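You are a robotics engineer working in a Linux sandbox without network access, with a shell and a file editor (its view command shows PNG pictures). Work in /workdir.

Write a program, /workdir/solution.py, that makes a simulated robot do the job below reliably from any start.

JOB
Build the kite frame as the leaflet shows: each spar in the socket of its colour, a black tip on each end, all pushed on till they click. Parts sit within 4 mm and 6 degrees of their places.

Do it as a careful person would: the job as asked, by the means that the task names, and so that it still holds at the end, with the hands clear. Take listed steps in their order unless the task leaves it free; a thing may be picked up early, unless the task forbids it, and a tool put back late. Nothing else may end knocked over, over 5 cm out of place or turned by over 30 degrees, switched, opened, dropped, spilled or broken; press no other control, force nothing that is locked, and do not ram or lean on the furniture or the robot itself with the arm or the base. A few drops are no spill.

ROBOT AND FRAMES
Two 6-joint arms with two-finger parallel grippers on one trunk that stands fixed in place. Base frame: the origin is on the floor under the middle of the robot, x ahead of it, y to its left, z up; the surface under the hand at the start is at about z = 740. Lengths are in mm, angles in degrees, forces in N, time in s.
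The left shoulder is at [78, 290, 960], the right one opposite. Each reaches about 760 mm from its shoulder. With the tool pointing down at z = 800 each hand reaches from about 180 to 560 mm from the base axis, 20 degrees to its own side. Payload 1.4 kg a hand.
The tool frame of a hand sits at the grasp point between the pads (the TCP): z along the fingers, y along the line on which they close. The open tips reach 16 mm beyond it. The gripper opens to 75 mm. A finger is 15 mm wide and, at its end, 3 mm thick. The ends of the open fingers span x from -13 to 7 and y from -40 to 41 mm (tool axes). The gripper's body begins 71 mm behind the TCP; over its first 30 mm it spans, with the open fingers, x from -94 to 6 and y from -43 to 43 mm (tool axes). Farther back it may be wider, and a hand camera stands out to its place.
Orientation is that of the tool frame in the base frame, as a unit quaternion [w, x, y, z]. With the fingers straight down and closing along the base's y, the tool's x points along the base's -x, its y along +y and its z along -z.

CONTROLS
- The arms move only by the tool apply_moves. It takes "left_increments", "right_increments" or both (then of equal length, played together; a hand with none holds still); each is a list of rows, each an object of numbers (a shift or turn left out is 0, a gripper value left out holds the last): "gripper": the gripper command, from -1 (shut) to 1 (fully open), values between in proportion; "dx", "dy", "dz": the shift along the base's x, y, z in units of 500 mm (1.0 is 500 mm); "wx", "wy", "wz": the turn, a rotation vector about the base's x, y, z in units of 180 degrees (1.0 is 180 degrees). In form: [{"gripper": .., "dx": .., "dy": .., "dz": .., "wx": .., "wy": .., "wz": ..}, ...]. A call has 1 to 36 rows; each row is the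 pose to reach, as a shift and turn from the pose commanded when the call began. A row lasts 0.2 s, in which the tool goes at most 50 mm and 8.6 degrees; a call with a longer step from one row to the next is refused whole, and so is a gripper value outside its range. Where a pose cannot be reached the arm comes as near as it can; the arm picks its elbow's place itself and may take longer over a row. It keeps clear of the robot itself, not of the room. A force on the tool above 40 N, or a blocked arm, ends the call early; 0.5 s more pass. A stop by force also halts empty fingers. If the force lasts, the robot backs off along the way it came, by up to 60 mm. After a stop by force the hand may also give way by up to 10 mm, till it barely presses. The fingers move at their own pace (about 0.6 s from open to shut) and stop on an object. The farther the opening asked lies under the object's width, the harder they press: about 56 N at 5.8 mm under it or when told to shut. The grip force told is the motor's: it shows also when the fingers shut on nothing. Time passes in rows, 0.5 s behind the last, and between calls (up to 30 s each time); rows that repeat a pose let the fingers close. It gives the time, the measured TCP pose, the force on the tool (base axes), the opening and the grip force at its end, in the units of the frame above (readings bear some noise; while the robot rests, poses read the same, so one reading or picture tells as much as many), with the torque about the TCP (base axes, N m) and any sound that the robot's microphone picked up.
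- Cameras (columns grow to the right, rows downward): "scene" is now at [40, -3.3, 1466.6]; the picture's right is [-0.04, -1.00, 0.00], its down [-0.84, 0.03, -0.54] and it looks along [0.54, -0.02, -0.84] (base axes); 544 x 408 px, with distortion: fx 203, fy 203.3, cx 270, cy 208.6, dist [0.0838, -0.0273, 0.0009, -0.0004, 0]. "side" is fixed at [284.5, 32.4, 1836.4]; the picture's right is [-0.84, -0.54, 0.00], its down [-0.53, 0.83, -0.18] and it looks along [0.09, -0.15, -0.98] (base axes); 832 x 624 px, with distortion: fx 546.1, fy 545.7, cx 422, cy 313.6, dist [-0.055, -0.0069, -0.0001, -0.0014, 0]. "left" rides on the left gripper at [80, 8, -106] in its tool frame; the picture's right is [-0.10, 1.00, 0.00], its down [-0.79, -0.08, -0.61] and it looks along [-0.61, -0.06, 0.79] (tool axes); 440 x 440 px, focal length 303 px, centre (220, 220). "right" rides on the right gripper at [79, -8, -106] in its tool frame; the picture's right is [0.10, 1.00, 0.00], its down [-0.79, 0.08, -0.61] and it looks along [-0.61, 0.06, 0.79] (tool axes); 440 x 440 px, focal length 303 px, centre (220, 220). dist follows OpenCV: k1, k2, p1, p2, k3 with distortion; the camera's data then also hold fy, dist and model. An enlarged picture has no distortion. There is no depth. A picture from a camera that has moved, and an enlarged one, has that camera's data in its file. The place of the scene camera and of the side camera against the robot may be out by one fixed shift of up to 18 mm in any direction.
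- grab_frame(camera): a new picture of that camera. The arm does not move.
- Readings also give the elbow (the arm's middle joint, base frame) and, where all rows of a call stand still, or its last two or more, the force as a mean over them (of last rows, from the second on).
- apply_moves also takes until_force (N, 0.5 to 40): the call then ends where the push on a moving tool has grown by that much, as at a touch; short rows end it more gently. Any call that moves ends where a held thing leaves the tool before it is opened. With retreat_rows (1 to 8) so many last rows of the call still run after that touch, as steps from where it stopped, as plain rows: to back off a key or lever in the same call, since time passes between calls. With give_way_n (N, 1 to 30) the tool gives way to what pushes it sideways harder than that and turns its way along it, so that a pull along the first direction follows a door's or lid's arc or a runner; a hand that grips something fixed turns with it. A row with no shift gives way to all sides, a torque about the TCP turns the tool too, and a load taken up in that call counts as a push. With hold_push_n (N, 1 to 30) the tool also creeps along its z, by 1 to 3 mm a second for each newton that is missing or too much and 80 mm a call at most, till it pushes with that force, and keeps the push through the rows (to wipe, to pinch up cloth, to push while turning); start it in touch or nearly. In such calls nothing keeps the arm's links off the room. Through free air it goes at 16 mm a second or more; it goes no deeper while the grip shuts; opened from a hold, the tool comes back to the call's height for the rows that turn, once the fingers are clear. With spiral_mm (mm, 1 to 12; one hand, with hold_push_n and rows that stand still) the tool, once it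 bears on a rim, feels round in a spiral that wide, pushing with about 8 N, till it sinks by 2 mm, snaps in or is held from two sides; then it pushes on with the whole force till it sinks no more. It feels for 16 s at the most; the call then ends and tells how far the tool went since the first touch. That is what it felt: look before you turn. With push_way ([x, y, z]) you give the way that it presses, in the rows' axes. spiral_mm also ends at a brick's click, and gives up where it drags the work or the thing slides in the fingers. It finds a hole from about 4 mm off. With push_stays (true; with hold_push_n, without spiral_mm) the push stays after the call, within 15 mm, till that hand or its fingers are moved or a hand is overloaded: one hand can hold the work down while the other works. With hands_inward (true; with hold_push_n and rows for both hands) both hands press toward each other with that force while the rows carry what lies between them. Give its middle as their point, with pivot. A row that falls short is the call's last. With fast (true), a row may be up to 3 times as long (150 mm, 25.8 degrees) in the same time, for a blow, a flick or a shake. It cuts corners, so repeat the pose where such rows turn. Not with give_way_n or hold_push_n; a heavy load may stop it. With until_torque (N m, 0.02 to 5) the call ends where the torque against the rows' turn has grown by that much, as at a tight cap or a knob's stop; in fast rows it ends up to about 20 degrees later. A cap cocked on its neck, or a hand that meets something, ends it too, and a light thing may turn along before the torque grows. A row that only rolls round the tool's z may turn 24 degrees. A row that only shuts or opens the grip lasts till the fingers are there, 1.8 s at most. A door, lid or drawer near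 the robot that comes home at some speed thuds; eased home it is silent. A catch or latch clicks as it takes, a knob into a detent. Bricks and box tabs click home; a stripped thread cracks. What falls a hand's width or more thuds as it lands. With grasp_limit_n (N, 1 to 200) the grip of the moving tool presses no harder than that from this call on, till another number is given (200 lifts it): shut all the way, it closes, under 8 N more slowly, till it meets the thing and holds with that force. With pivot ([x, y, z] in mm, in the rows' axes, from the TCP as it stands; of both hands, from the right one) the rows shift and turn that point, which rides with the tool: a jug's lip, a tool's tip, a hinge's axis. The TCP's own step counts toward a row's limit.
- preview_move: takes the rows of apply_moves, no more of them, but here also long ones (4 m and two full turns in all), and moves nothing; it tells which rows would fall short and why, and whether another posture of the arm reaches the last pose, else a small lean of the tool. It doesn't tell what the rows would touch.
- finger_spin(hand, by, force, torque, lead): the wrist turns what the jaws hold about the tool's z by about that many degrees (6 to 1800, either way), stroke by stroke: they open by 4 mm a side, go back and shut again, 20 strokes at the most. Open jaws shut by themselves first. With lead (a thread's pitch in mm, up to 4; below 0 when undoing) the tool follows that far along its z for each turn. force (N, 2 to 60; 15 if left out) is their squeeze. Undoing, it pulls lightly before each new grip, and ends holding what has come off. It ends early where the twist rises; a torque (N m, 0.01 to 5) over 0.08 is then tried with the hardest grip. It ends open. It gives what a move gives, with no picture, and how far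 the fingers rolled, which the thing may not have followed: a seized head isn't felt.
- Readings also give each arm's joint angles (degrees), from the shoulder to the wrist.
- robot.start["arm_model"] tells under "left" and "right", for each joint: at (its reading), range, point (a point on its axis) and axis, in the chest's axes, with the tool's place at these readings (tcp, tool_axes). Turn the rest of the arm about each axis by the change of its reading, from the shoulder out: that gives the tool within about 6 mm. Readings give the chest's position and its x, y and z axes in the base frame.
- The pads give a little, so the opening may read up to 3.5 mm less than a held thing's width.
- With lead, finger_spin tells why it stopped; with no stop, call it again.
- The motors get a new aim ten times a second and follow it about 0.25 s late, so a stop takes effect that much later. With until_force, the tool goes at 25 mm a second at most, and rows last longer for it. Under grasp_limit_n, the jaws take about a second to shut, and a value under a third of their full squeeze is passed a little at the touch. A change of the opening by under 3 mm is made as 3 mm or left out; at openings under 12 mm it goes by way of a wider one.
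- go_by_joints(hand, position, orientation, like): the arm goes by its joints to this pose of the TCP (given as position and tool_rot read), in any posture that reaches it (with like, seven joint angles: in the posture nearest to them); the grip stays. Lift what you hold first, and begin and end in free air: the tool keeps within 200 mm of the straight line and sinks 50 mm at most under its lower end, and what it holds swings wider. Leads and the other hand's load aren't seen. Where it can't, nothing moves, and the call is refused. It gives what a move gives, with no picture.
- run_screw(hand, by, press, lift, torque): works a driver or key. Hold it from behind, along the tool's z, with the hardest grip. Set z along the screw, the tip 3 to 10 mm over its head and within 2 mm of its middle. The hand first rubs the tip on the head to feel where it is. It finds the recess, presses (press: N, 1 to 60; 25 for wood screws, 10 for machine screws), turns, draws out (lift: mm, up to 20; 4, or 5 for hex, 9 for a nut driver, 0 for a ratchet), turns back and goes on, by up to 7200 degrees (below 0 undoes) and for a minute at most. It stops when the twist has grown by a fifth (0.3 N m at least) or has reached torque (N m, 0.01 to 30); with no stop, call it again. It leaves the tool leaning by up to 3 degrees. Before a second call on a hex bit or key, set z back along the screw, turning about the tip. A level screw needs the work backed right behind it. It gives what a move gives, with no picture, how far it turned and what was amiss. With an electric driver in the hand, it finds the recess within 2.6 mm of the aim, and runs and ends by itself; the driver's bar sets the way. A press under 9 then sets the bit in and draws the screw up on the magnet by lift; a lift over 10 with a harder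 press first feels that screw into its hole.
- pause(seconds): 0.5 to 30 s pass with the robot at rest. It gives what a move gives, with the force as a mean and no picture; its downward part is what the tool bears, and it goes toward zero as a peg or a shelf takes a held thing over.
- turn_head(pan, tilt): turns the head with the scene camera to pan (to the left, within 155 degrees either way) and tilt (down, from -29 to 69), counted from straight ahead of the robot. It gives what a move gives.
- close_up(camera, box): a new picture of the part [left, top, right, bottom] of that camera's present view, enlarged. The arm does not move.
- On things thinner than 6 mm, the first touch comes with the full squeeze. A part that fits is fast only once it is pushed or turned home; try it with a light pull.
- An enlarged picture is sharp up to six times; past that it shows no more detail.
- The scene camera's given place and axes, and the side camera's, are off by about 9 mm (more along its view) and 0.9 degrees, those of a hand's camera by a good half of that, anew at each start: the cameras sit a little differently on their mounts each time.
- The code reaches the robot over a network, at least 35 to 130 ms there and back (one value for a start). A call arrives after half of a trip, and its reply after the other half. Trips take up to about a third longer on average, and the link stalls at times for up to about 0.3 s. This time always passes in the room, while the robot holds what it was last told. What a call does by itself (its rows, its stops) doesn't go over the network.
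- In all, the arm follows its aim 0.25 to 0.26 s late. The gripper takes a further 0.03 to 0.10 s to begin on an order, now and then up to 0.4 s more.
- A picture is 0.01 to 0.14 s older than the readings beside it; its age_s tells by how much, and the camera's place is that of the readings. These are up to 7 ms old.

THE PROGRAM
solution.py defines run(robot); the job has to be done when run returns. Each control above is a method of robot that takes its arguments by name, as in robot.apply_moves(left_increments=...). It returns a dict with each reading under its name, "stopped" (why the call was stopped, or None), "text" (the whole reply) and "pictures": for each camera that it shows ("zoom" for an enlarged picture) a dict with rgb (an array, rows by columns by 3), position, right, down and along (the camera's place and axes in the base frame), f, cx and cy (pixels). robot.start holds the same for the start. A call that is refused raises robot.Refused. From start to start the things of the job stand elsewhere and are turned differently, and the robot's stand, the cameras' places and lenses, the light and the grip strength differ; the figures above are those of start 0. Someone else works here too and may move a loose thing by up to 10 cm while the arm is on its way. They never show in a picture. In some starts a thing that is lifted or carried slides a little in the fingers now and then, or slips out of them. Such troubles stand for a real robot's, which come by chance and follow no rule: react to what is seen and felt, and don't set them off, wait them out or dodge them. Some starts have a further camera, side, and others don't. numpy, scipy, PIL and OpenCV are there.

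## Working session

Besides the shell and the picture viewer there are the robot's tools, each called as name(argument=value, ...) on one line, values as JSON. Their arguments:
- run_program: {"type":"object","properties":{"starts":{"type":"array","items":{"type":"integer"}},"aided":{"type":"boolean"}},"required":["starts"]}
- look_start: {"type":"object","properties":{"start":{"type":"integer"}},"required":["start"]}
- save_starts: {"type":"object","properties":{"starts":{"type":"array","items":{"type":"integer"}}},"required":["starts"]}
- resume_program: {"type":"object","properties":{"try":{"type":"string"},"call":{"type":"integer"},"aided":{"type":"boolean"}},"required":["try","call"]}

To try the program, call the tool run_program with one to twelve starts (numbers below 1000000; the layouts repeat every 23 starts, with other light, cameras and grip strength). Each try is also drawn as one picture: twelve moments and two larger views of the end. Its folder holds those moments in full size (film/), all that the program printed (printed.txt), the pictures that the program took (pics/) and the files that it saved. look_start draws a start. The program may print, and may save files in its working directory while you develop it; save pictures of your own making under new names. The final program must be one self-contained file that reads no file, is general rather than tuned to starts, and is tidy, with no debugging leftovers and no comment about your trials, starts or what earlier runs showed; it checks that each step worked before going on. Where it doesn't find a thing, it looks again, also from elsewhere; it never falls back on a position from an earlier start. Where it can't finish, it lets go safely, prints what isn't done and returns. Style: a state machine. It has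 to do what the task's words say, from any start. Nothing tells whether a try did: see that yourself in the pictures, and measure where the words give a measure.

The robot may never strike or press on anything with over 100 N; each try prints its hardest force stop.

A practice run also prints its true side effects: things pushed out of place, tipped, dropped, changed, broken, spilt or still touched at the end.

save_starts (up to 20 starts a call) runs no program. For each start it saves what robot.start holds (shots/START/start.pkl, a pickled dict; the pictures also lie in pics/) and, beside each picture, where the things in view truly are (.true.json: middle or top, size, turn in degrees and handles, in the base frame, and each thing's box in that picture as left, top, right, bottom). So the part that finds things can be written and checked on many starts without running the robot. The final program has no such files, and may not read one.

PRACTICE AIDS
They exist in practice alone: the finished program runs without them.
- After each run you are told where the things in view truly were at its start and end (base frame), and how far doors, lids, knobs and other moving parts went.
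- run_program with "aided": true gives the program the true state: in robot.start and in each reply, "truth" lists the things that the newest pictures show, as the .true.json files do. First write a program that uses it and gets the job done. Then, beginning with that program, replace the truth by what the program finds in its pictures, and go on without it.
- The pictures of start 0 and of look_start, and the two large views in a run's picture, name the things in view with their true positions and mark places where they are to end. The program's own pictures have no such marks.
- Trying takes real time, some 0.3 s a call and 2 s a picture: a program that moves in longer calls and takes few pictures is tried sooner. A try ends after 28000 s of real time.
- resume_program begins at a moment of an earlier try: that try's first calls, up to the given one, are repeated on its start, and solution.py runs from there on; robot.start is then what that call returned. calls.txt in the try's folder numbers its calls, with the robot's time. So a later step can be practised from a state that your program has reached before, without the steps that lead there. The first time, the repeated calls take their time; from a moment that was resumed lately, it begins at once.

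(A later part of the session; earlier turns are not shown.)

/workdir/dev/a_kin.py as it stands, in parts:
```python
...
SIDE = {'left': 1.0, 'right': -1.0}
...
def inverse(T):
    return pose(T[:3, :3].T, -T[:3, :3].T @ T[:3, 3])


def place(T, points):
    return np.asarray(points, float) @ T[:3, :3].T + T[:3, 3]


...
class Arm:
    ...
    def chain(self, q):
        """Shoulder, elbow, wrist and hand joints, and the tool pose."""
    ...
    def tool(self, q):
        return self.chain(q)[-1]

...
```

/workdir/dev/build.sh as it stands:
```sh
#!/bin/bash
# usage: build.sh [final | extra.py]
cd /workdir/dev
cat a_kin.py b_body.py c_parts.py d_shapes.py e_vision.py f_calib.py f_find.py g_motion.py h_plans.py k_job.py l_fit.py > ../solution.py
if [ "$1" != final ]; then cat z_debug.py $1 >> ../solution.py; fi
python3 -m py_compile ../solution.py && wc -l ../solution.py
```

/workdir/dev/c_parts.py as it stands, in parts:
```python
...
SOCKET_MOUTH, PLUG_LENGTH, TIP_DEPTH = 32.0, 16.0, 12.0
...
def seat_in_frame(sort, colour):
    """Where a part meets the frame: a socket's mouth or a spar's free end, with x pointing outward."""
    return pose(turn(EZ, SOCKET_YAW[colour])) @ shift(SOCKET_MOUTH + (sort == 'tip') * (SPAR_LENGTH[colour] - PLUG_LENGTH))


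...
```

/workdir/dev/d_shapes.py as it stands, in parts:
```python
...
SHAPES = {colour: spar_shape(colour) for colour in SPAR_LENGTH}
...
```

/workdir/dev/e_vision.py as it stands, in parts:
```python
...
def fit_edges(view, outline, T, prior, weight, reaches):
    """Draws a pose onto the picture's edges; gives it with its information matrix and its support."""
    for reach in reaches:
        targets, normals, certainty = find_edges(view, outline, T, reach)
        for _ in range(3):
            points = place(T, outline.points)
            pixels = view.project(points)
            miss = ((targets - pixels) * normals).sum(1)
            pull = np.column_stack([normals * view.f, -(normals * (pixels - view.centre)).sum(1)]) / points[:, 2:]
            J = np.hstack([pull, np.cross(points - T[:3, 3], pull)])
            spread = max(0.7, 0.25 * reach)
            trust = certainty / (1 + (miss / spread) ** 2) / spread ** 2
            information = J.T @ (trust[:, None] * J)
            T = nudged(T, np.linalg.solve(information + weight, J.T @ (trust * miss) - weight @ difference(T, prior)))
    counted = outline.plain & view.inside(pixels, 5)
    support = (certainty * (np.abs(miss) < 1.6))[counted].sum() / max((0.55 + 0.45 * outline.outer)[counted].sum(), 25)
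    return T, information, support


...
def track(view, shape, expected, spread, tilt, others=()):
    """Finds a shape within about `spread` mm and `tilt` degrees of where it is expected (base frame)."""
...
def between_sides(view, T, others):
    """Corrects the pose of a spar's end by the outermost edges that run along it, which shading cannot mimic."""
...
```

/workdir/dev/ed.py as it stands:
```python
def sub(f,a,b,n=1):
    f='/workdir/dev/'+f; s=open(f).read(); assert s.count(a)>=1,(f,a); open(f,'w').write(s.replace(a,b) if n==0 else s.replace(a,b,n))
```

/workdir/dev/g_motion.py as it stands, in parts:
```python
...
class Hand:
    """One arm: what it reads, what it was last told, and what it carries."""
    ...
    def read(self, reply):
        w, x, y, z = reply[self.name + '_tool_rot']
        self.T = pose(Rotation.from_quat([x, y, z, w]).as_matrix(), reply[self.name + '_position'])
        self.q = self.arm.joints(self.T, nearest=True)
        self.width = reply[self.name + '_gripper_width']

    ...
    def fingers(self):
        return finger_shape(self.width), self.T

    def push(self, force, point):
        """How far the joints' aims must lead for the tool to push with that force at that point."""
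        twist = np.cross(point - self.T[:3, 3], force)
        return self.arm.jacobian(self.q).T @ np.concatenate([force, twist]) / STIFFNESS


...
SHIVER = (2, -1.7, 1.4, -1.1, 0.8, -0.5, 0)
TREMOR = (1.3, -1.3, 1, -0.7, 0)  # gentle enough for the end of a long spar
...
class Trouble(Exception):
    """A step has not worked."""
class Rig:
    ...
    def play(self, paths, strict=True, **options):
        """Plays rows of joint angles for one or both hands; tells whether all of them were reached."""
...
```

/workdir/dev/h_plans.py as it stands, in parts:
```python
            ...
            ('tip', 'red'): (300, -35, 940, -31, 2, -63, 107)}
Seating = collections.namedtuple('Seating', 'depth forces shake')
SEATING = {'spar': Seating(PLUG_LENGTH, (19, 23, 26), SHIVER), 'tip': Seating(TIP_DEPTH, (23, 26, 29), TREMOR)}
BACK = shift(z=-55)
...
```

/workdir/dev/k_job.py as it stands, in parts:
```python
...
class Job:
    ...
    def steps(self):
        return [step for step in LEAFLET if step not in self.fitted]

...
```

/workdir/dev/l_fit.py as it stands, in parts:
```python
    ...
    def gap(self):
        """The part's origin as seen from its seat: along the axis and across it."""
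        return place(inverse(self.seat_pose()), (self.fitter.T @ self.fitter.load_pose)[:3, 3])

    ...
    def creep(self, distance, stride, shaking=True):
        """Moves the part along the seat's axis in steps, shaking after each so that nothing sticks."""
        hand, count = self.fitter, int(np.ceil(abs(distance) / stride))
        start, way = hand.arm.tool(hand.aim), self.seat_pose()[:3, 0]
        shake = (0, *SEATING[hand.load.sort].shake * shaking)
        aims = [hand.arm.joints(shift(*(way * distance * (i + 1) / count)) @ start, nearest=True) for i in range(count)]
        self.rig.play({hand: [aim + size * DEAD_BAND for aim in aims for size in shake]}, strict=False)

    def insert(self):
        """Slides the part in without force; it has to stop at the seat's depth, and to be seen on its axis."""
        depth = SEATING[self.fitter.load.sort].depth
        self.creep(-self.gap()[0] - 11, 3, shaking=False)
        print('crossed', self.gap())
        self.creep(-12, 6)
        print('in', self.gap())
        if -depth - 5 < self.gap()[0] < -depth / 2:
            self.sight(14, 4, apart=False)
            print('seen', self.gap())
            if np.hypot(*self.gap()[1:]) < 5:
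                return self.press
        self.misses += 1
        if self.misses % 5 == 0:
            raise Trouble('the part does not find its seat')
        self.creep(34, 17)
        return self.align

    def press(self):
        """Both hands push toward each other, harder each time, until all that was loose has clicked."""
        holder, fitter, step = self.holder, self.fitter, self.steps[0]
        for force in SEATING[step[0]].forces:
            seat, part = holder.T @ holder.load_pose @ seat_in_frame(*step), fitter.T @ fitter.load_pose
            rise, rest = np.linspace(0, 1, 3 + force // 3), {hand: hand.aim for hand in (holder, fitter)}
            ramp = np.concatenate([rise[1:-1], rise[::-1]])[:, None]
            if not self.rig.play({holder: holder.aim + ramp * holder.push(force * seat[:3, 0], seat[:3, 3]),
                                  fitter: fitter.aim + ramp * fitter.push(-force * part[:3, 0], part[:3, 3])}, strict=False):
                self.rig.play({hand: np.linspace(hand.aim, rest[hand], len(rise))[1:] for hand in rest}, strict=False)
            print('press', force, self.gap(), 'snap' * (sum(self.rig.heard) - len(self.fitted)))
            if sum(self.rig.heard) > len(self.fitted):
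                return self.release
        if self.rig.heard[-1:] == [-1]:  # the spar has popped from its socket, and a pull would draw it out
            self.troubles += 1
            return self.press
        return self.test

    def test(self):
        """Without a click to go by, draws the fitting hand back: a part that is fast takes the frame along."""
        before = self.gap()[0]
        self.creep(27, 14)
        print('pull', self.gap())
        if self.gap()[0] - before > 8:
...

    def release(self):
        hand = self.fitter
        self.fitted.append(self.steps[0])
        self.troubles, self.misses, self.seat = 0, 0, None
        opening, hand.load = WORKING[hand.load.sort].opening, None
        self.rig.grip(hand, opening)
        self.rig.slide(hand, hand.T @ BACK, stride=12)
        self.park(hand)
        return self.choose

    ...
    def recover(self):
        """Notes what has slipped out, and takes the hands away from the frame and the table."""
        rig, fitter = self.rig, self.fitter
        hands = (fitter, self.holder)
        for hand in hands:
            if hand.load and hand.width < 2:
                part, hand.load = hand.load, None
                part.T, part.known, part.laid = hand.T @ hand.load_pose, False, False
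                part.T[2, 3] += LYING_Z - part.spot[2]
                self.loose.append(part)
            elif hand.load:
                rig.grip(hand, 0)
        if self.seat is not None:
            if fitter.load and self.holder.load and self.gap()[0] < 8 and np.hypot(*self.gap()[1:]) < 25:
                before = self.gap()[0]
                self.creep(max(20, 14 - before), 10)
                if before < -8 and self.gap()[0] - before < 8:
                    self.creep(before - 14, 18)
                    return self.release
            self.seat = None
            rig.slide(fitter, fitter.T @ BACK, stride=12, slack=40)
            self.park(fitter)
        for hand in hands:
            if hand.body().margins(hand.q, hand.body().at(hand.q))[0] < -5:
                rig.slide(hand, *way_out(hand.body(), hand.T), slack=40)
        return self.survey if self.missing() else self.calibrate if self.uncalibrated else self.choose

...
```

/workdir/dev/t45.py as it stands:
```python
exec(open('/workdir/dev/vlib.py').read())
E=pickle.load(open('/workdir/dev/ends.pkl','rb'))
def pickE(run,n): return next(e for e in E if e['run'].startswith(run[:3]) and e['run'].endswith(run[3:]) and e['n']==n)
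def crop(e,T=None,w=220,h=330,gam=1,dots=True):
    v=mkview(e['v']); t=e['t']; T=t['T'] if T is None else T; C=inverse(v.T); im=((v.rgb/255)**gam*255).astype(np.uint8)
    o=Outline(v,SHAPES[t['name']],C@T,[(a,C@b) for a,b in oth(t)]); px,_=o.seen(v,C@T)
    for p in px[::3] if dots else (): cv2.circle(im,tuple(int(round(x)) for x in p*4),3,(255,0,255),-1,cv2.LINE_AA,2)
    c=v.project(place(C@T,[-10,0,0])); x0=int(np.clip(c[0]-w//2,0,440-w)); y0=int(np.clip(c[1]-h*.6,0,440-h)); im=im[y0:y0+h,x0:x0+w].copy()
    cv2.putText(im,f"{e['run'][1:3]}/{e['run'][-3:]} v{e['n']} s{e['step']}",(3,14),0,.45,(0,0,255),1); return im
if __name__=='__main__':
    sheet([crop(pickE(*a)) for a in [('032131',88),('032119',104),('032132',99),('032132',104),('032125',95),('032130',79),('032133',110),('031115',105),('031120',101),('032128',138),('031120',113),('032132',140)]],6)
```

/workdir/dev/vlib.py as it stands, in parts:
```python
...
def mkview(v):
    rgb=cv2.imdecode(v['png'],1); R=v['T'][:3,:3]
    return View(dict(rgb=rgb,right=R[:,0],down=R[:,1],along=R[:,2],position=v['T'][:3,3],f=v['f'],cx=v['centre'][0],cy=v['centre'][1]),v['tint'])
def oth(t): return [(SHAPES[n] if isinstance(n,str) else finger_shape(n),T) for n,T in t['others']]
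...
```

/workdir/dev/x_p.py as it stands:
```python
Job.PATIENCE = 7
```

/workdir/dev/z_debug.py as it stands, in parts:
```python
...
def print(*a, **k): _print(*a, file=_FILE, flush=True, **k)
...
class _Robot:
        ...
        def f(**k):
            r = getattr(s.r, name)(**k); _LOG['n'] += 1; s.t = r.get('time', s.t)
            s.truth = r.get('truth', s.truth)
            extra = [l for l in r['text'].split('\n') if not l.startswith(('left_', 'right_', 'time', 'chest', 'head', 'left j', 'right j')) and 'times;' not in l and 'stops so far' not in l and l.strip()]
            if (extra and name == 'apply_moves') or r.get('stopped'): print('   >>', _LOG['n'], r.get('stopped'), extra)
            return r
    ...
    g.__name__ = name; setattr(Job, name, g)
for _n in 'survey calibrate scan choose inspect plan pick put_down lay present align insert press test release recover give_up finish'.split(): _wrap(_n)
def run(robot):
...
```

```bash
cd /workdir/dev; python3 t43.py 032 031 2>&1 | cut -c1-200; grep -h -B3 -A3 "pop" /workdir/runs/032*1[12]?/log.txt /workdir/runs/032*13[023]/log.txt | cut -c1-150 | head -60; cat /workdir/runs/032*129/result.txt 2>/dev/null | head -30; ls /workdir/runs/032*129
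```

```text
0 24 cross 1.50 close 5.6 scatter med 1.6 p90 4.6 drift [-1.1  0.2 -0.1] [0.6 0.5 0.4] pivot [0.1 0.3 2.1 2.2 3.5]
1 24 cross 1.00 close 2.4 scatter med 0.8 p90 1.9 drift [-2.3  0.2 -0.4] [1.4 0.5 0.4] pivot [0.1 0.2 0.4 0.6 1.1]
2 24 cross 2.29 close 6.8 scatter med 1.3 p90 3.6 drift [-2.1  0.3 -0.5] [1.8 0.7 0.5] pivot [0.  0.2 0.4 0.4 1.2]
       031_start119 [-4.7  0.1  0. ] [-8.1  2.  -2.2]
3 24 cross 1.08 close 3.2 scatter med 0.9 p90 2.6 drift [-2.2  0.2 -0.4] [1.5 0.5 0.4] pivot [0.1 0.2 1.1 1.2 1.3]
4 24 cross 1.79 close 7.1 scatter med 1.1 p90 10.8 drift [-1.6  0.2 -0.2] [3.2 1.  1. ] pivot [0.  0.2 0.7 1.9 5.2]
       032_start119 [-16.8   2.6   1.7] [-16.5   2.1   0.9] [-18.6   2.1   0.4] [-0.5  0.2  0.2]
       032_start128 [0.1 0.8 0.4] [-1.   0.7 -0.5]
       032_start129 [-0.5 -0.3 -3. ] [ -3.2  -0.2 -10.6] [ -5.    1.2 -14.7]
       032_start131 [-0.7 -3.2  0.1] [-0.8 -3.6 -0.2] [-0.6 -3.6  0. ]
5 24 cross 1.38 close 5.9 scatter med 1.5 p90 9.6 drift [-1.2 -0.4 -1. ] [0.5 1.  1.7] pivot [0.  0.3 1.9 2.6 3.3]
       031_start116 [-1.9  0.6 -0.6] [-1.2  2.4  0.9] [-3.4  2.3  3.2]
       032_start129 [-1.6  0.  -0.8] [-1.9 -1.  -1.5] [-2.1 -1.3 -2. ]
       032_start131 [-1.5  0.3  0. ] [-1.5 -0.2 -0.3] [-1.5 -0.3 -1.5]
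6 22 cross 1.18 close 3.2 scatter med 0.5 p90 2.6 drift [-1.1 -0.8 -1. ] [0.3 0.8 0.7] pivot [0.  0.1 0.3 0.3 0.4]
       031_start116 [-0.5 -0.1 -0.5] [-1.  -0.7  0.2]
       032_start128 [-0.6 -0.3 -1.8] [-0.5 -0.4 -2.1] [-0.7  0.3 -1.9] [-0.6 -2.1 -2. ]
       032_start129 [-0.6 -1.5 -1.4] [-1.  -1.2 -2.4] [-1.4  0.2 -1. ]
7 22 cross 1.27 close 4.0 scatter med 0.6 p90 5.1 drift [-1.5  0.3 -1.4] [0.4 0.6 1. ] pivot 
       031_start114 [-1.1  0.2 -1.2] [-2.2 -0.7 -2.1] [-4.5 -0.4 -0.5]
       032_start129 [-1.5  1.9 -1.8] [-2.   0.4 -0.6] [-2.3 -0.2 -1.3]
      v114 end 0.66 d [-2.4  0.6  0.4] a 0.1
[410 t=800] insert   
crossed [-4.4 -0.5  0.9]
   >> 412 None ['heard: pop']
in [-15.    1.8  -2. ]
      v115 end 0.67 d [ 0.   2.  -1.6] a 0.5
seen [-15.   -0.3  -0.6]
--
[480 t=964] lay   left
    laid cross [400. 340. 754.] [ 7.1 -7.1  0. ]
[488 t=979] finish   
Not done: a joint that has popped out or not been heard to click
calls.txt
film
film.png
job_0_survey.pkl
job_104_choose.pkl
job_112_choose.pkl
job_116_choose.pkl
job_132_choose.pkl
job_140_present.pkl
job_170_choose.pkl
job_186_choose.pkl
job_194_present.pkl
job_211_choose.pkl
job_215_choose.pkl
job_230_choose.pkl
job_238_present.pkl
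job_23_choose.pkl
job_267_choose.pkl
job_26_choose.pkl
job_276_present.pkl
job_295_choose.pkl
job_29_choose.pkl
job_304_present.pkl
job_325_choose.pkl
job_334_present.pkl
job_357_choose.pkl
job_361_choose.pkl
job_376_choose.pkl
job_386_present.pkl
job_38_choose.pkl
job_408_choose.pkl
job_412_choose.pkl
job_428_choose.pkl
job_438_present.pkl
job_46_choose.pkl
job_480_choose.pkl
job_480_put_down.pkl
job_488_choose.pkl
job_49_choose.pkl
job_58_choose.pkl
job_65_choose.pkl
job_69_choose.pkl
job_72_choose.pkl
job_88_choose.pkl
job_97_choose.pkl
log.txt
pics
printed.txt
solution.py
start.pkl
tracks.pkl
```

```bash
cd /workdir/runs; for d in 029* 030* 031* 032*; do awk -v d=$d '/^\[/{st=$3} /release/{k++} /heard:.*pop/{printf "%s k=%d %s %s\n", d, k, st, substr($0,index($0,"heard:"),40)}' $d/log.txt; done 2>/dev/null | head -40; awk '/present/{c++} c==7' 032*128/log.txt | cut -c1-150 | head -50; awk '/present/{c++} c==5' 032*119/log.txt | cut -c1-150 | grep -v "^ *v" | head -50
```

```text
029_start102 k=4 lay heard: pop']
029_start104 k=7 test heard: pop']
029_start104 k=8 lay heard: pop']
029_start110 k=7 press heard: snap, pop', 'stopped in row 11 (l
029_start111 k=4 lay heard: pop']
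029_start112 k=6 lay heard: pop']
031_start116 k=5 press heard: pop', 'stopped in row 12 (left ha
031_start116 k=7 test heard: pop']
031_start119 k=5 test heard: pop']
032_start128 k=5 insert heard: pop']
032_start131 k=4 align heard: pop']
032_start131 k=5 test heard: pop']
[393 t=763] present   
      v108 tip 0.76 d [ 2.8 -2.6  2.3] a 1.1
      v109 cross 0.73 d [ 0.3 -0.   0.3] a 0.7
      v110 tip 0.94 d [-1.3  0.7  0.7] a 1.9
      v110 end 0.67 d [-9.3 -4.8 20.2] a 0.2
      closed [12.5 -1.3 -3.6]
[401 t=785] align   
      v111 tip 1.01 d [ 0.4  0.2 -1.4] a 0.6
      v111 end 0.68 d [-3.  -2.2 -3.2] a 0.4
      closed [ 7.1 -0.4  0.1]
      v112 tip 1.05 d [-0.2 -0.6  0.4] a 1.4
      v112 end 0.67 d [-0.2 -0.2  0.3] a 0.3
[404 t=788] insert   
crossed [-3.1  1.1 -1.2]
in [-5.1  1.5 -1.3]
[407 t=797] align   
      v113 tip 0.94 d [-1.1  0.3  1.4] a 1.1
      v113 end 0.67 d [ 1.8  0.2 -1.2] a 0.2
      closed [6.7 0.5 0.4]
      v114 tip 1.12 d [0.5 0.1 0.5] a 0.6
      v114 end 0.66 d [-2.4  0.6  0.4] a 0.1
[410 t=800] insert   
crossed [-4.4 -0.5  0.9]
   >> 412 None ['heard: pop']
in [-15.    1.8  -2. ]
      v115 end 0.67 d [ 0.   2.  -1.6] a 0.5
seen [-15.   -0.3  -0.6]
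[413 t=806] press   
   >> 414 None ['heard: snap, snap']
press 23 [-16.9  -2.9  -8.8] snap
[414 t=810] release   
[417 t=817] inspect tip [ 631.4 -333.4  755. ] 
    at [ 696.1 -351.6  785.3] axis [ 3.4  9.4 -0.1] support 0.86
[421 t=824] inspect tip [ 672.  -351.8  755. ] 
    at [ 648.1 -342.3  779.1] axis [3.4 9.4 0.1] support 0.89
[424 t=829] plan tip [ 648.1 -342.3  779.1] 
    grasp (array([-0. , -4.7, -8.8]), 25.0) 1.1s
[424 t=829] pick tip [ 648.1 -342.3  779.1] right
      v118 tip 0.86 d [ 2.9  1.4 -0.3] a 1.2
      v118 tip 0.32 d [-20.7  14.3 -14. ] a 9.4
      v119 tip 0.94 d [ 0.2  3.2 -2. ] a 1.2
      v119 tip 0.52 d [ 8.8 -4.9 -1.5] a 6.1
    width 25.4
[432 t=848] lay   right
    laid tip [410.8 -10.8 747. ] [-7.1  7.1  0. ]
[439 t=861] plan tip [410.8 -10.8 747. ] 
    grasp working 0.0s
[439 t=861] pick tip [410.8 -10.8 747. ] right
      v120 tip 0.86 d [  9.8 -19.5   3.1] a 1.6
      v120 tip 0.50 d [-1.6 19.  -0.8] a 5.4
[339 t=660] present   
      closed [13.8  1.4  3. ]
[346 t=676] align   
      closed [ 6.8  0.2 -0.3]
[349 t=678] insert   
crossed [-1.6  3.   0.5]
in [-15.7   3.5  -2.3]
seen [-15.7  -4.2  -1.4]
[352 t=684] press   
press 23 [-32.5  -1.6   0.3] 
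press 26 [-32.2  -2.1  -0.5] 
press 29 [-34.3  -2.1  -1. ] 
[355 t=698] test   
pull [-5.7 -5.3 -6.6]
test: the part is not fast
[356 t=701] recover   
```

```bash
cd /workdir/dev; export OMP_NUM_THREADS=1 OPENBLAS_NUM_THREADS=1; cat > t58.py <<'E'
# all 'seen' looks of tips whose crossing did not end in a click
__name__='x'
exec(open('/workdir/dev/t45.py').read())
np.set_printoptions(precision=1)
for e in E:
    if e['step']<4 or e['t']['state']!='insert' or e['run'][:3]=='029': continue
    D=open(f"/workdir/runs/{e['run']}/log.txt").read().split('\n'); k=max(j for j,l in enumerate(D) if l.startswith(f"      v{e['n']} "))
    end=next(j for j in range(k+1,len(D)) if re.search(r'\] (align|release|recover|test)',D[j]))
    if 'release' in D[end] or any('snap' in l for l in D[k:end]): continue
    v=mkview(e['v']); t=e['t']; f=track(v,SHAPES['end'],t['expected'],t['spread'],t['tilt'],oth(t)); B=between_sides(v,f.T,oth(t)); P=t['others'][1][1][:3,3]
    print(e['run'],e['step'],e['n'],[l for l in D[k-3:k] if 'heard' not in l][-2:],place(inverse(t['T']),P),place(inverse(f.T),P),place(inverse(B),P),'%.2f'%f.support)
E
python3 t58.py; python3 - <<'E'
import re,glob,numpy as np
rows=[]
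for d in sorted(glob.glob('/workdir/runs/03[12]*')):
    L=open(d+'/log.txt').read().split('\n'); k=0
    for i,l in enumerate(L):
        if '] release' in l: k+=1
        if l.startswith('crossed'):
            v=lambda l:np.array(re.search(r'\[([^\]]*)\]',l).group(1).split(),float)
            j=next((j for j in range(i,i+4) if L[j].startswith('in ')),None)
            end=next(j for j in range(i+1,len(L)) if re.search(r'\] (align|release|recover|test)',L[j]))
            if j: rows.append((k,v(l)[0],v(L[j])[0],'release' in L[end] or any('snap' in x for x in L[i:end]),any('pop' in x for x in L[i:end])))
R=np.array(rows,float)
for name,m in (('spar',R[:,0]<4),('tip',R[:,0]>=4)):
    for a,b in ((-30,-12),(-12,-9),(-9,-7),(-7,-5),(-5,-3),(-3,-1),(-1,20)):
        s=R[m&(R[:,1]>=a)&(R[:,1]<b)]; print(name,(a,b),len(s),'ok',int(s[:,3].sum()),'pop',int(s[:,4].sum()),'in(not ok)',np.sort(s[s[:,3]==0,2]).round(0).astype(int).tolist())
E
```

```text
031_start119 4 102 ['crossed [-7.   3.9  5. ]', 'in [-10.7   6.7   3.4]'] [-10.1   9.5   1.9] [-9.4  9.3  1.9] [-8.6 11.   1.5] 0.89
031_start120 4 71 ['crossed [-2.2  3.5  0.4]', 'in [-14.8   5.7   2.1]'] [-15.3   5.4   2. ] [-15.3   5.4   2. ] [-14.2   7.5   1.4] 0.83
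032_start119 4 98 ['crossed [-1.6  3.   0.5]', 'in [-15.7   3.5  -2.3]'] [-15.7  -4.2  -1.4] [-15.9   5.4  -3.3] [-15.1   7.   -3.5] 0.78
032_start128 6 132 ['crossed [-10.1  -0.6   1.8]', 'in [-13.7   0.2   2.3]'] [-13.7   0.2   0.4] [-13.7   0.2   0.4] [-13.7   0.1   0.4] 0.70
032_start129 4 76 ['crossed [-11.   -0.7   0.4]', 'in [-13.1   0.1   0.5]'] [-13.1  -0.1  -0.3] [-13.1  -0.1  -0.3] [-12.8   0.4  -0.4] 0.74
032_start131 4 120 ['crossed [-5.1 -3.5  0.7]', 'in [-11.4  -3.7   0.5]'] [-10.7 -35.9  11.5] [-10.7 -36.   11.5] [ 1.5 -2.2  0.7] 0.75
032_start132 5 106 ['crossed [-8.5 -1.4 -0.4]', 'in [-13.5   0.5  -0.5]'] [-13.5  -8.4   6.9] [-13.5  -0.2   0.8] [-13.4   0.    0.7] 0.63
spar (-30, -12) 0 ok 0 pop 0 in(not ok) []
spar (-12, -9) 27 ok 27 pop 0 in(not ok) []
spar (-9, -7) 5 ok 2 pop 0 in(not ok) [-28, -24, -20]
spar (-7, -5) 3 ok 3 pop 0 in(not ok) []
spar (-5, -3) 40 ok 38 pop 0 in(not ok) [-7, -6]
spar (-3, -1) 49 ok 25 pop 0 in(not ok) [-21, -18, -17, -15, -6, -6, -5, -5, -5, -5, -5, -4, -4, -4, -4, -4, -4, -4, -4, -4, -3, -3, -3, -2]
spar (-1, 20) 17 ok 1 pop 0 in(not ok) [-21, -20, -17, -16, -16, -16, -16, -15, -3, -3, -2, -2, -2, -2, -2, 0]
tip (-30, -12) 0 ok 0 pop 0 in(not ok) []
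tip (-12, -9) 45 ok 34 pop 0 in(not ok) [-26, -26, -26, -25, -25, -25, -25, -24, -23, -14, -13]
tip (-9, -7) 16 ok 15 pop 1 in(not ok) [-14]
tip (-7, -5) 13 ok 11 pop 0 in(not ok) [-11, -11]
tip (-5, -3) 27 ok 22 pop 1 in(not ok) [-20, -6, -5, -5, -4]
tip (-3, -1) 28 ok 9 pop 0 in(not ok) [-16, -15, -5, -5, -4, -4, -4, -4, -4, -3, -3, -3, -3, -3, -3, -3, -3, -2, -2]
tip (-1, 20) 1 ok 0 pop 0 in(not ok) [-2]
```

```bash
cd /workdir/dev; python3 - <<'E'
from ed import sub
s=open('l_fit.py').read()
a=s.index('    def press(self):'); b=s.index('    def release(self):')
s=s[:a]+'''    def press(self):
        """Both hands push toward each other, harder each time, until all that was loose has clicked."""
        holder, fitter, step, before = self.holder, self.fitter, self.steps[0], self.gap()
        for force in SEATING[step[0]].forces:
            seat, part = holder.T @ holder.load_pose @ seat_in_frame(*step), fitter.T @ fitter.load_pose
            lean = seat[:3, 2] * SEATING[step[0]].rise / np.linalg.norm(seat_in_frame(*step)[:3, 3])
            rise, rest = np.linspace(0, 1, 3 + force // 3), {hand: hand.aim for hand in (holder, fitter)}
            ramp = force * np.concatenate([rise[1:-1], rise[::-1]])[:, None]
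            if not self.rig.play({holder: holder.aim + ramp * holder.push(seat[:3, 0] - lean, seat[:3, 3]),
                                  fitter: fitter.aim + ramp * fitter.push(lean - part[:3, 0], part[:3, 3])}, strict=False):
                self.rig.play({hand: np.linspace(hand.aim, rest[hand], len(rise))[1:] for hand in rest}, strict=False)
            print('press', force, self.gap(), 'snap' * (sum(self.rig.heard) - len(self.fitted)))
            if sum(self.rig.heard) > len(self.fitted):
                return self.release
            if np.hypot(*(self.gap() - before)[1:]) > 5:  # the frame gives way to the side
                break
        self.rig.play({hand: [hand.q + hand.lead] for hand in (holder, fitter)}, strict=False)
        if self.rig.heard[-1:] == [-1]:  # the spar has popped from its socket, and a pull would draw it out
            self.troubles += 1
            return self.press
        raise Trouble('the part has not clicked')

'''+s[b:]
a=s.index('            if fitter.load and self.holder.load and self.gap()[0] < 8'); b=s.index('            self.seat = None\n')
s=s[:a]+'''            for _ in range(3):
                if fitter.load and self.holder.load and self.gap()[0] < 6 and np.hypot(*self.gap()[1:]) < 25:
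                    self.creep(max(20, 14 - self.gap()[0]), 10)
                    print('back', self.gap())
'''+s[b:]
open('l_fit.py','w').write(s)
sub('l_fit.py',"if np.hypot(*self.gap()[1:]) < 5:\n                return self.press","if np.hypot(*self.gap()[1:]) < 4.5:\n                return self.press")
sub('h_plans.py',"""Seating = collections.namedtuple('Seating', 'depth forces shake')
SEATING = {'spar': Seating(PLUG_LENGTH, (19, 23, 26), SHIVER), 'tip': Seating(TIP_DEPTH, (23, 26, 29), TREMOR)}""",
"""# The push aims `rise` mm over the hub's middle, toward the fin, so that the frame does not turn in the fingers.
Seating = collections.namedtuple('Seating', 'depth forces rise shake')
SEATING = {'spar': Seating(PLUG_LENGTH, (19, 23, 26), 0, SHIVER), 'tip': Seating(TIP_DEPTH, (23, 26, 29), 9, TREMOR)}""")
sub('z_debug.py',' press test release',' press release')
E
grep -n -B12 -A8 ">> 42[01]" /workdir/runs/032*133/log.txt | cut -c1-330; grep -n "^42[01]\|^41[789]" /workdir/runs/032*133/calls.txt | cut -c1-300; grep -n ">> .*\(blocked\|force\)" /workdir/runs/032*131/log.txt | cut -c1-420 | head
```

```text
342-[403 t=861] recover   
343-[404 t=862] plan tip [555.7 -58.2 751.5] 
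344-    grasp (array([-0. , -4.7, -8.8]), 25.0) 6.5s
345-[404 t=862] pick tip [555.7 -58.2 751.5] right
346-      v100 tip 0.92 d [-2.6 -1.5  6.6] a 2.3
347-      v100 tip 0.52 d [12.1  2.3  5.4] a 2.2
348-      v101 tip 0.88 d [0.5 7.5 0.5] a 0.8
349-      v101 tip 0.47 d [ 8.4 -7.9  0.9] a 4.1
350-      v102 tip 0.85 d [-0.1  0.4  0.7] a 0.1
351-      v102 tip 0.46 d [ 9.  -1.   1.3] a 5.9
352-    width 25.0
353-[414 t=888] lay   right
354:   >> 420 stopped in row 1 (right hand): the force on the tool passed its limit at 40 N (the readings are from after the stop); the commanded pose is now the measured one ['stopped in row 1 (right hand): the force on the tool passed its limit at 40 N (the readings are from after the stop); the commanded pose is now the measu
355-lay: a move was cut short: stopped in row 1 (right hand): the force on the tool passed its limit at 40 N (the readings are from after the stop); the commanded pose is now the measured one
356-[420 t=898] recover   
357-[422 t=900] plan tip [ 466.5 -368.7  747. ] 
358-    grasp working 0.0s
359-[422 t=900] pick tip [ 466.5 -368.7  747. ] right
360-      v103 tip 0.89 d [ 8.5 -1.1 -5.1] a 4.2
361-      v103 tip 0.57 d [-7.4  1.4 -3.7] a 9.8
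362-      v104 tip 0.92 d [-6.   2.2  2.4] a 0.3
417:417 893.2 s apply_moves
418:418 894.3 s apply_moves
419:419 897.3 s apply_moves
420:420 898.1 s apply_moves
421:421 899.1 s apply_moves
652:   >> 628 stopped in row 6 (right hand): the arm was blocked (upper arm on something outside); the commanded pose is now the measured one ['the right upper arm leant on something, up to 48 N', 'hardest press of base, trunk or arm so far: 45 N', 'stopped in row 6 (right hand): the arm was blocked (upper arm on something outside); the commanded pose is now the measured one']
```

```bash
cd /workdir/dev; cat > t59.py <<'E'
exec(open('/workdir/dev/vlib.py').read())
np.set_printoptions(precision=1)
run,a,b=sys.argv[1],int(sys.argv[2]),int(sys.argv[3])
d=glob.glob(f'/workdir/runs/{run}')[0]; D=pickle.load(open(d+'/tracks.pkl','rb')); st=pickle.load(open(d+'/start.pkl','rb')); H={n:Hand(n,st) for n in SIDE}
for m in D['moves']:
    if a<=m['call']+1<=b:
        for n,rows in m['rows'].items():
            arm=H[n].arm; aim,q,w=m['after'][n]; ch=arm.chain(q); T=arm.tool(rows[-1])
            print(m['call']+1,m['state'],n,len(rows),'told',T[:3,3],'z',T[:3,2]*10,'at',ch[-1][:3,3],'w',w,'q',np.degrees(q),'elbow',ch[1])
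E
python3 t59.py '032*133' 414 422; python3 t59.py '032*131' 620 630; sed -n 640,660p /workdir/runs/032*131/log.txt | cut -c1-200; cat a_kin.py b_body.py | sed -n '60,220p'
```

```text
414 pick right 3 told [551.1 -66.6 811.7] z [ 3.3  3.5 -8.8] at [548.  -68.8 799.2] w 25.0 q [ 23.3  54.9  66.8  33.  -10.9 -15.5] elbow [ 276.7 -207.  1111.6]
417 lay right 20 told [ 465.  -366.6  808.1] z [ 4.1 -2.3 -8.8] at [ 464.1 -365.7  806.1] w 25.0 q [ -7.2  27.3 114.1  12.5  10.3  20.2] elbow [ 199.9 -317.8 1194.4]
418 lay right 3 told [ 464.6 -367.7  773.8] z [ 4.1 -2.4 -8.8] at [ 468.1 -366.9  779.2] w 25.0 q [ -7.3  31.5 115.5   6.1  10.2  20.3] elbow [ 216.4 -320.1 1185.1]
419 lay right 12 told [ 464.7 -367.7  754.8] z [ 4.1 -2.4 -8.8] at [ 469.4 -367.4  767.1] w 25.0 q [ -7.3  33.4 116.2   3.   10.3  20.1] elbow [ 223.6 -321.1 1180.4]
420 lay right 2 told [ 464.7 -367.7  754.8] z [ 4.1 -2.4 -8.8] at [ 470.2 -367.3  766.4] w 42.9 q [ -7.1  33.5 116.3   2.6  10.6  20.1] elbow [ 224.3 -320.8 1180. ]
421 recover left 2 told [333.5 305.5 873.3] z [  0.   0. -10.] at [333.4 303.4 870.9] w 7.0 q [  5.6  14.1 114.3  52.2   0.5 -29.2] elbow [ 143.8  308.  1215.9]
422 recover right 4 told [ 470.2 -367.4  806.4] z [ 4.3 -2.4 -8.7] at [ 465.  -366.6  797.6] w 42.9 q [ -7.1  28.4 115.1   9.9  10.6  20.1] elbow [ 204.3 -318.3 1192.1]
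620 recover right 5 told [ 402.6  -78.2 1117.2] z [ 4.3  4.5 -7.8] at [ 405.3  -76.5 1107.7] w 12.8 q [ 21.    4.2  82.9  58.4 -15.   81.8] elbow [  96.9 -285.9 1223.3]
621 recover right 11 told [ 251.4 -400.1  962. ] z [  0.1  -0.1 -10. ] at [ 304.8 -398.4  967. ] w 18.2 q [-20.8  -4.  110.5  61.7  -4.6 -24.7] elbow [  61.5 -300.7 1223.4]
623 recover right 2 told [ 251.4 -400.1  962. ] z [  0.1  -0.1 -10. ] at [ 304.1 -400.5  966. ] w 18.2 q [-20.7  -4.2 110.9  61.3  -3.9 -25.5] elbow [  60.7 -300.4 1223.3]
624 recover left 2 told [306.4 259.5 899.8] z [-0.2 -4.2 -9.1] at [305.6 258.8 899. ] w 7.0 q [ -0.9   4.  119.4  57.8  25.   55.8] elbow [  98.4  299.3 1223.4]
625 lay left 17 told [332.4 306.7 871.9] z [  0.   0. -10.] at [328.7 304.  872.5] w 7.0 q [  5.7  12.5 115.9  51.6   0.5 -28.8] elbow [ 136.8  307.5 1217.7]
628 lay right 17 told [ 252.8 -227.9  805.6] z [-1.  -1.  -9.9] at [ 332.  -279.6  871.3] w 16.0 q [  6.5   7.1 121.7  43.4  -1.  -17.4] elbow [ 112.4 -294.2 1222. ]
629 recover right 2 told [ 332.  -279.6  871.3] z [ 1.3  0.3 -9.9] at [ 332.9 -276.3  871.7] w 15.5 q [  6.5   6.9 121.7  42.9  -1.4 -15.2] elbow [ 111.6 -294.2 1222.1]
630 recover left 2 told [332.4 306.7 871.9] z [  0.   0. -10.] at [328.6 303.4 872.5] w 7.0 q [  5.6  12.5 115.9  51.6   0.5 -28.7] elbow [ 136.7  307.4 1217.8]
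      v194 end 0.66 d [ 6.2 -4.6  2.8] a 3.0
      closed [ 6.6 -0.1  0.9]
      v195 tip 0.54 d [ 0.3 -0.  -0.8] a 1.6
      v195 end 0.67 d [ 4.7 -7.8  5.6] a 2.9
      closed [ 6.6  0.2 -1.2]
align: the part does not settle in line
[616 t=1141] recover   
[621 t=1150] present   
      v196 tip 0.43 d [-1.8  2.4 -0. ] a 7.5
present: the tip does not sit right in the fingers
[622 t=1150] recover   
[624 t=1152] lay   right
   >> 628 stopped in row 6 (right hand): the arm was blocked (upper arm on something outside); the commanded pose is now the measured one ['the right upper arm leant on something, up to 48 N', 'hardes
lay: a move was cut short: stopped in row 6 (right hand): the arm was blocked (upper arm on something outside); the commanded pose is now the measured one
[628 t=1159] recover   
   >> 629 None ['the right upper arm leant on something, up to 33 N', 'hardest press of base, trunk or arm so far: 45 N']
   >> 630 None ['the right upper arm leant on something, up to 26 N', 'hardest press of base, trunk or arm so far: 45 N']
[630 t=1161] lay   right
   >> 633 None ['the right upper arm leant on something, up to 25 N', 'hardest press of base, trunk or arm so far: 45 N']
   >> 634 None ['hardest press of base, trunk or arm so far: 45 N']
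   >> 635 None ['hardest press of base, trunk or arm so far: 45 N']
        T[:3, :3] = rotation
    T[:3, 3] = position
    return T


def shift(x=0.0, y=0.0, z=0.0):
    return pose(None, (x, y, z))


def inverse(T):
    return pose(T[:3, :3].T, -T[:3, :3].T @ T[:3, 3])


def place(T, points):
    return np.asarray(points, float) @ T[:3, :3].T + T[:3, 3]


def blend(A, B, part):
    R = rot(part * rotvec(B[:3, :3] @ A[:3, :3].T)) @ A[:3, :3]
    return pose(R, A[:3, 3] + part * (B[:3, 3] - A[:3, 3]))


def pose_gap(A, B):
    """Distance (mm) and angle (degrees) between two poses."""
    return (float(np.linalg.norm(A[:3, 3] - B[:3, 3])),
            float(np.degrees(np.linalg.norm(rotvec(A[:3, :3] @ B[:3, :3].T)))))


# -------------------------------------------------------------- kinematics
SHOULDER_OUT, UPPER_ARM, FOREARM, WRIST = 20.0, 264.0, 252.24, 74.0
FOREARM_BEND = np.radians(13.76)
TCP_FROM_WRIST = np.array([44.0, 0.0, 166.3])
JOINT_LOW = np.radians([-140, -88, 20, -88, -88, -118])  # the elbow is never quite stretched
JOINT_HIGH = np.radians([140, 118, 175, 88, 88, 118])


def axis_turns(axis, angles):
    c, s = np.cos(angles), np.sin(angles)
    R = np.zeros(np.shape(angles) + (3, 3))
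    i, j = (axis + 1) % 3, (axis + 2) % 3
    R[..., axis, axis] = 1
    R[..., i, i] = R[..., j, j] = c
    R[..., j, i], R[..., i, j] = s, -s
    return R


class Arm:
    """Closed-form kinematics of one arm; every method also takes stacks of poses or angles."""

    def __init__(self, base):
        self.base = np.asarray(base, float)

    def chain(self, q):
        """Shoulder, elbow, wrist and hand joints, and the tool pose."""
        q = np.asarray(q, float)
        out = np.stack([np.cos(q[..., 0]), np.sin(q[..., 0]), 0 * q[..., 0]], -1)

        def link(length, lean):
            return length * (np.sin(lean)[..., None] * out + np.cos(lean)[..., None] * EZ)

        pitch = q[..., 1] + q[..., 2] + q[..., 3]
        shoulder = self.base + SHOULDER_OUT * out
        elbow = shoulder + link(UPPER_ARM, q[..., 1])
        wrist = elbow + link(FOREARM, q[..., 1] + q[..., 2] - FOREARM_BEND)
        hand = wrist + link(WRIST, pitch)
        R = axis_turns(2, q[..., 0]) @ axis_turns(1, pitch) @ axis_turns(0, q[..., 4]) @ axis_turns(2, q[..., 5])
        T = np.zeros(q.shape[:-1] + (4, 4))
        T[..., :3, :3], T[..., :3, 3], T[..., 3, 3] = R, hand + R @ TCP_FROM_WRIST, 1
        return shoulder, elbow, wrist, hand, T

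    def tool(self, q):
        return self.chain(q)[-1]

    def joints(self, T, nearest=False):
        """Joint angles with the elbow up; unless the nearest will do, not a number out of reach."""
        R = T[..., :3, :3]
        hand = T[..., :3, 3] - R @ TCP_FROM_WRIST - self.base
        q0 = np.arctan2(hand[..., 1], hand[..., 0])
        M = axis_turns(2, -q0) @ R
        q4 = -np.arcsin(np.clip(M[..., 1, 2], -1, 1))
        q5 = np.arctan2(M[..., 1, 0], M[..., 1, 1])
        pitch = np.arctan2(M[..., 0, 2], M[..., 2, 2]) % (2 * np.pi)
        r = np.hypot(hand[..., 0], hand[..., 1]) - SHOULDER_OUT - WRIST * np.sin(pitch)
        z = hand[..., 2] - WRIST * np.cos(pitch)
        cosine = (r * r + z * z - UPPER_ARM ** 2 - FOREARM ** 2) / (2 * UPPER_ARM * FOREARM)
        bend = np.where((np.abs(cosine) <= 1) | nearest, np.arccos(np.clip(cosine, -1, 1)), np.nan)
        q1 = np.arctan2(r, z) - np.arctan2(FOREARM * np.sin(bend), UPPER_ARM + FOREARM * np.cos(bend))
        q2 = bend + FOREARM_BEND
        return np.stack([q0, q1, q2, pitch - q1 - q2, q4, q5], -1)

    def jacobian(self, q):
        """Shift (mm) and turn (radians) of the tool per radian of each joint."""
        shoulder, elbow, wrist, hand, T = self.chain(q)
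        across = np.array([-np.sin(q[0]), np.cos(q[0]), 0])
        fifth = axis_turns(2, q[0]) @ axis_turns(1, q[1] + q[2] + q[3]) @ EX
        axes = np.array([EZ, across, across, across, fifth, T[:3, 2]])
        points = np.array([self.base, shoulder, elbow, wrist, hand, hand])
        return np.vstack([np.cross(axes, T[:3, 3] - points).T, axes.T])


def joint_room(q):
    """Degrees left to the nearest joint limit."""
    room = np.degrees(np.minimum(q - JOINT_LOW, JOINT_HIGH - q).min(-1))
    return np.where(np.isnan(room), -90.0, room)


def within_limits(q, degrees):
    return np.clip(q, JOINT_LOW + np.radians(degrees), JOINT_HIGH - np.radians(degrees))

# ------------------------------------------------------------ robot's body
TABLE_Z = 740.0
CLUTTER_Z = TABLE_Z + 40  # nothing that lies on the table stands higher
STIFFNESS = np.array([80.0, 80.0, 80.0, 10.0, 10.0, 10.0]) * 1000  # N mm per radian
FINGER_END = 16.0
FINGER_APEX = np.array([5.5, 2.0, 15.7])  # the point of a finger that its camera sees highest


def hand_balls(opening, side):
    """Balls (x, y, z, radius) in the tool frame that cover the fingers, the gripper and its camera."""
    half = opening / 2
    finger = np.array([[2, 2, 11, 5], [-3, 3, 0, 9], [-2, 6, -14, 9], [-19, 5, -13, 8], [-7, 13, -33, 14],
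                       [-32, 11, -33, 13], [-58, 14, -46, 13], [-83, 14, -52, 13], [-8, 18, -52, 14]], float)
    finger[:, 1] += half
    body = [[x, y, -65, 21] for x in (-79, -44, -9) for y in (-28, 0, 28)]
    body += [[-44, 0, -95, 33], [-44, 0, -125, 33], [-82, 0, -90, 19]]
    body += [[x, 6 * side, -114, 9] for x in (5, 25, 45, 62)] + [[87, 9 * side, -114, 20]]
    return np.vstack([finger, finger * [1, -1, 1, 1], body])


def link_balls(arm, q):
    """Balls over the links of an arm, the wrist's first."""
    shoulder, elbow, wrist, hand, _ = arm.chain(q)
    fifth = (axis_turns(2, q[..., 0]) @ axis_turns(1, q[..., 1] + q[..., 2] + q[..., 3]))[..., 0]
    balls = [(hand, 42), (hand - 42 * fifth, 38), (hand + 30 * fifth, 36), ((hand + wrist) / 2, 45), (wrist, 48)]
    balls += [(wrist + (elbow - wrist) * part, 45) for part in (0.2, 0.4, 0.6, 0.8)] + [(elbow, 58)]
    balls += [(elbow + (shoulder - elbow) * part, 48) for part in (0.25, 0.5, 0.75, 1.0)]
    return np.stack([np.concatenate([p, np.full(p.shape[:-1] + (1,), float(r))], -1) for p, r in balls], -2)


def carry(T, balls):
    """Balls given in a frame, placed by one pose or by a stack of poses."""
    centres = np.einsum('...ij,nj->...ni', T[..., :3, :3], balls[:, :3]) + T[..., None, :3, 3]
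    return np.concatenate([centres, np.broadcast_to(balls[:, 3:], centres.shape[:-1] + (1,))], -1)


def ball_gap(a, b):
    """Smallest gap between two sets of balls (or stacks of sets)."""
    squares = ((a[..., :3] ** 2).sum(-1)[..., :, None] + (b[..., :3] ** 2).sum(-1)[..., None, :]
               - 2 * a[..., :3] @ np.swapaxes(b[..., :3], -1, -2))
    gaps = np.sqrt(np.maximum(squares, 0)) - a[..., :, None, 3] - b[..., None, :, 3]
    return gaps.min((-1, -2))
```

```bash
cd /workdir/dev; ./build.sh x_p.py; cd /workdir; export OMP_NUM_THREADS=1 OPENBLAS_NUM_THREADS=1; sed -n 1,64p dev/mock.py | head -70; cat dev/tr.sh dev/lg.sh
```

```text
1748 ../solution.py
# kinematic dry run of the whole job on the saved layouts, with vision replaced by the truth
import sys,os,pickle,json,glob,time
src=''.join(open(f'/workdir/dev/{f}.py').read() for f in 'a_kin b_body c_parts d_shapes e_vision f_calib f_find g_motion h_plans k_job l_fit'.split())
exec(src); np.set_printoptions(precision=0,suppress=True,linewidth=200)
class Refused(Exception): pass
def layout(i):
    th={}
    for f in glob.glob(f'/workdir/shots/{i}/pics/*.true.json'):
        for t in json.load(open(f))['things']: th[(t['name'],tuple(t['centre']))]=t
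    return list(th.values())
class Mock:
    Refused=Refused
    def __init__(s,i,rng=None):
        s.start=pickle.load(open(f'/workdir/shots/{i}/start.pkl','rb')); s.r=dict(s.start); s.n=s.pics=s.rows=0; s.things=[]; s.rests=[]; s.held={}; s.min={}
        s.T={h:Hand(h,s.start).T for h in SIDE}
        for t in layout(i):
            c=np.array(t['centre']); n=t['name']
            if n=='centre cross': s.things.append(['cross',pose(turn(EZ,t['yaw']),c-[0,0,7])])
            elif n=='spar tip': s.things.append(['tip',pose(turn(EZ,t['yaw']+90),c)@shift(-13)])
            elif n.endswith(' spar'): s.things.append([n.split()[0],pose(turn(EZ,t['yaw']+90),c)@shift(-t['size'][2]/2)])
            elif n in('spar rest','tip board'): s.rests.append((pose(turn(EZ,t['yaw']),c),np.array(t['size'])/2))
    def apply_moves(s,grasp_limit_n=None,**k):
        s.n+=1
        for key,rows in k.items():
            h=key.split('_')[0]; T0=P=s.T[h]; assert 1<=len(rows)<=36; s.rows+=len(rows)
            for r in rows:
                T=nudged(T0,np.array([r[a] for a in('dx','dy','dz','wx','wy','wz')])*np.repeat([500,np.pi],3)); d,a=pose_gap(T,P); P=T
                if d>50 or a>8.6: raise Refused(f'step {d:.0f} {a:.1f}')
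                assert -1<=r['gripper']<=1
            s.T[h]=T; w=(r['gripper']+1)*37.5
            if h in s.held:
                t,rel,wd=s.held[h]; t[1]=T@rel
                if w>1: del s.held[h]
                else: w=wd
            elif w<1:
                t=min(s.things,key=lambda t:np.linalg.norm(place(t[1],[{'cross':0,'tip':13}.get(t[0],50),0,0])-T[:3,3])); w=s.job.grasp.width; s.held[h]=(t,inverse(T)@t[1],w)
            q=Rotation.from_matrix(T[:3,:3]).as_quat(); s.r.update({h+'_position':T[:3,3],h+'_tool_rot':np.roll(q,1),h+'_gripper_width':w})
        s.r.update(text='',stopped=None); return s.r
    def close_up(s,camera,box): s.pics+=1; return dict(pictures={'zoom':s.start['pictures'][camera]})
    def grab_frame(s,camera): s.pics+=1; return dict(pictures=s.start['pictures'])
def track(view,shape,expected,spread,tilt,others=()):
    name=next(k for k,v in SHAPES.items() if v is shape)
    if name=='end': return Fit(expected,None,1.)
    T=min((t[1] for t in M.things if t[0]==name),key=lambda T:np.linalg.norm(T[:3,3]-expected[:3,3]))
    return Fit(T,None,1.)
def sightings(view,covers): return [(t[0],place(t[1],SORTS[t[0] if t[0] in SORTS else 'spar'].middle)) for t in M.things if not any(t is v[0] for v in M.held.values())]
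def camera_error(*a): return np.zeros(3)
def upd(self,camera,view,covers):
    P=self.points; L=self.layers['x']; L[:]=np.where((P[...,0]>EDGE)&(P[...,0]<720)&(abs(P[...,1])<490),1,-1)
    for T,h in M.rests: L[(abs(place(inverse(T),P))[...,:2]<h[:2]+4).all(-1)]=-1
TableMap.update=upd
def insert(self):
    t=M.held['right'][0]; M.things=[x for x in M.things if x is not t]; self.rig.heard.append(1); return self.release
Job.insert=insert
EDGE=int(os.environ.get('EDGE',260)); V=os.environ.get('V')
_lay=Job.lay;_pick=Job.pick
def lay(self):
    p=self.hand.load; r=_lay(self); room=self.table.room(self.distances(p),carry(p.T,p.balls())); M.log.append(f'({p.spot[0]:.0f},{p.spot[1]:.0f})r{room:.0f}'); return r
def pick(self):
    g=self.grasp; M.log.append(f"{self.hand.name[0].upper()}:{self.part.name[:3]}"+('' if g is WORKING[self.part.sort] else f"/{angle_between(g.T[:3,2],-EZ):.0f}{'b' if g.width==12.8 else ''}")); return _pick(self)
Job.lay=lay;Job.pick=pick
if __name__=='__main__':
  for i in map(int,sys.argv[1:]):
    M=Mock(i); M.log=[]; t=time.time(); M.job=Job(M); M.job.run(); print(i,M.n,'calls',M.pics,'pics',M.rows,'rows %.0fs'%(time.time()-t),' '.join(M.log),flush=True)
#!/bin/bash
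# troubles and presses of runs
for d in /workdir/runs/$1*; do echo "== $(basename $d) $(grep -o '^\[[0-9]* t=[0-9]*' $d/log.txt | tail -1)"; 
awk '/^\[/{tag=$1} /^[a-z_]*: /{print "  ",tag,$0} />>/&&!/heard: snap.\]$/{print "  ",substr($0,1,150)} /^press/{p=p" "$2; if($0~/snap/){all=all p","; p=""}} /^pull/{if(p!=""){all=all p"(none),";p=""}} /^crossed/{c++} /closed/{k++} /^(Not done|The kite)/{print "  ",$0} END{print "   presses:",all,"crossings",c,"close_ins",k}' $d/log.txt; done
#!/bin/bash
# compact log: lg.sh RUN
cat /workdir/runs/$1*/log.txt | grep -v '^      v[0-9]* [a-z]* 0.[6789]' | grep -v '^    \(grasp\|width\|laid\|at\) \|\] plan \|\] scan\|heard: snap.\]$' | cut -c1-${2:-140}
```

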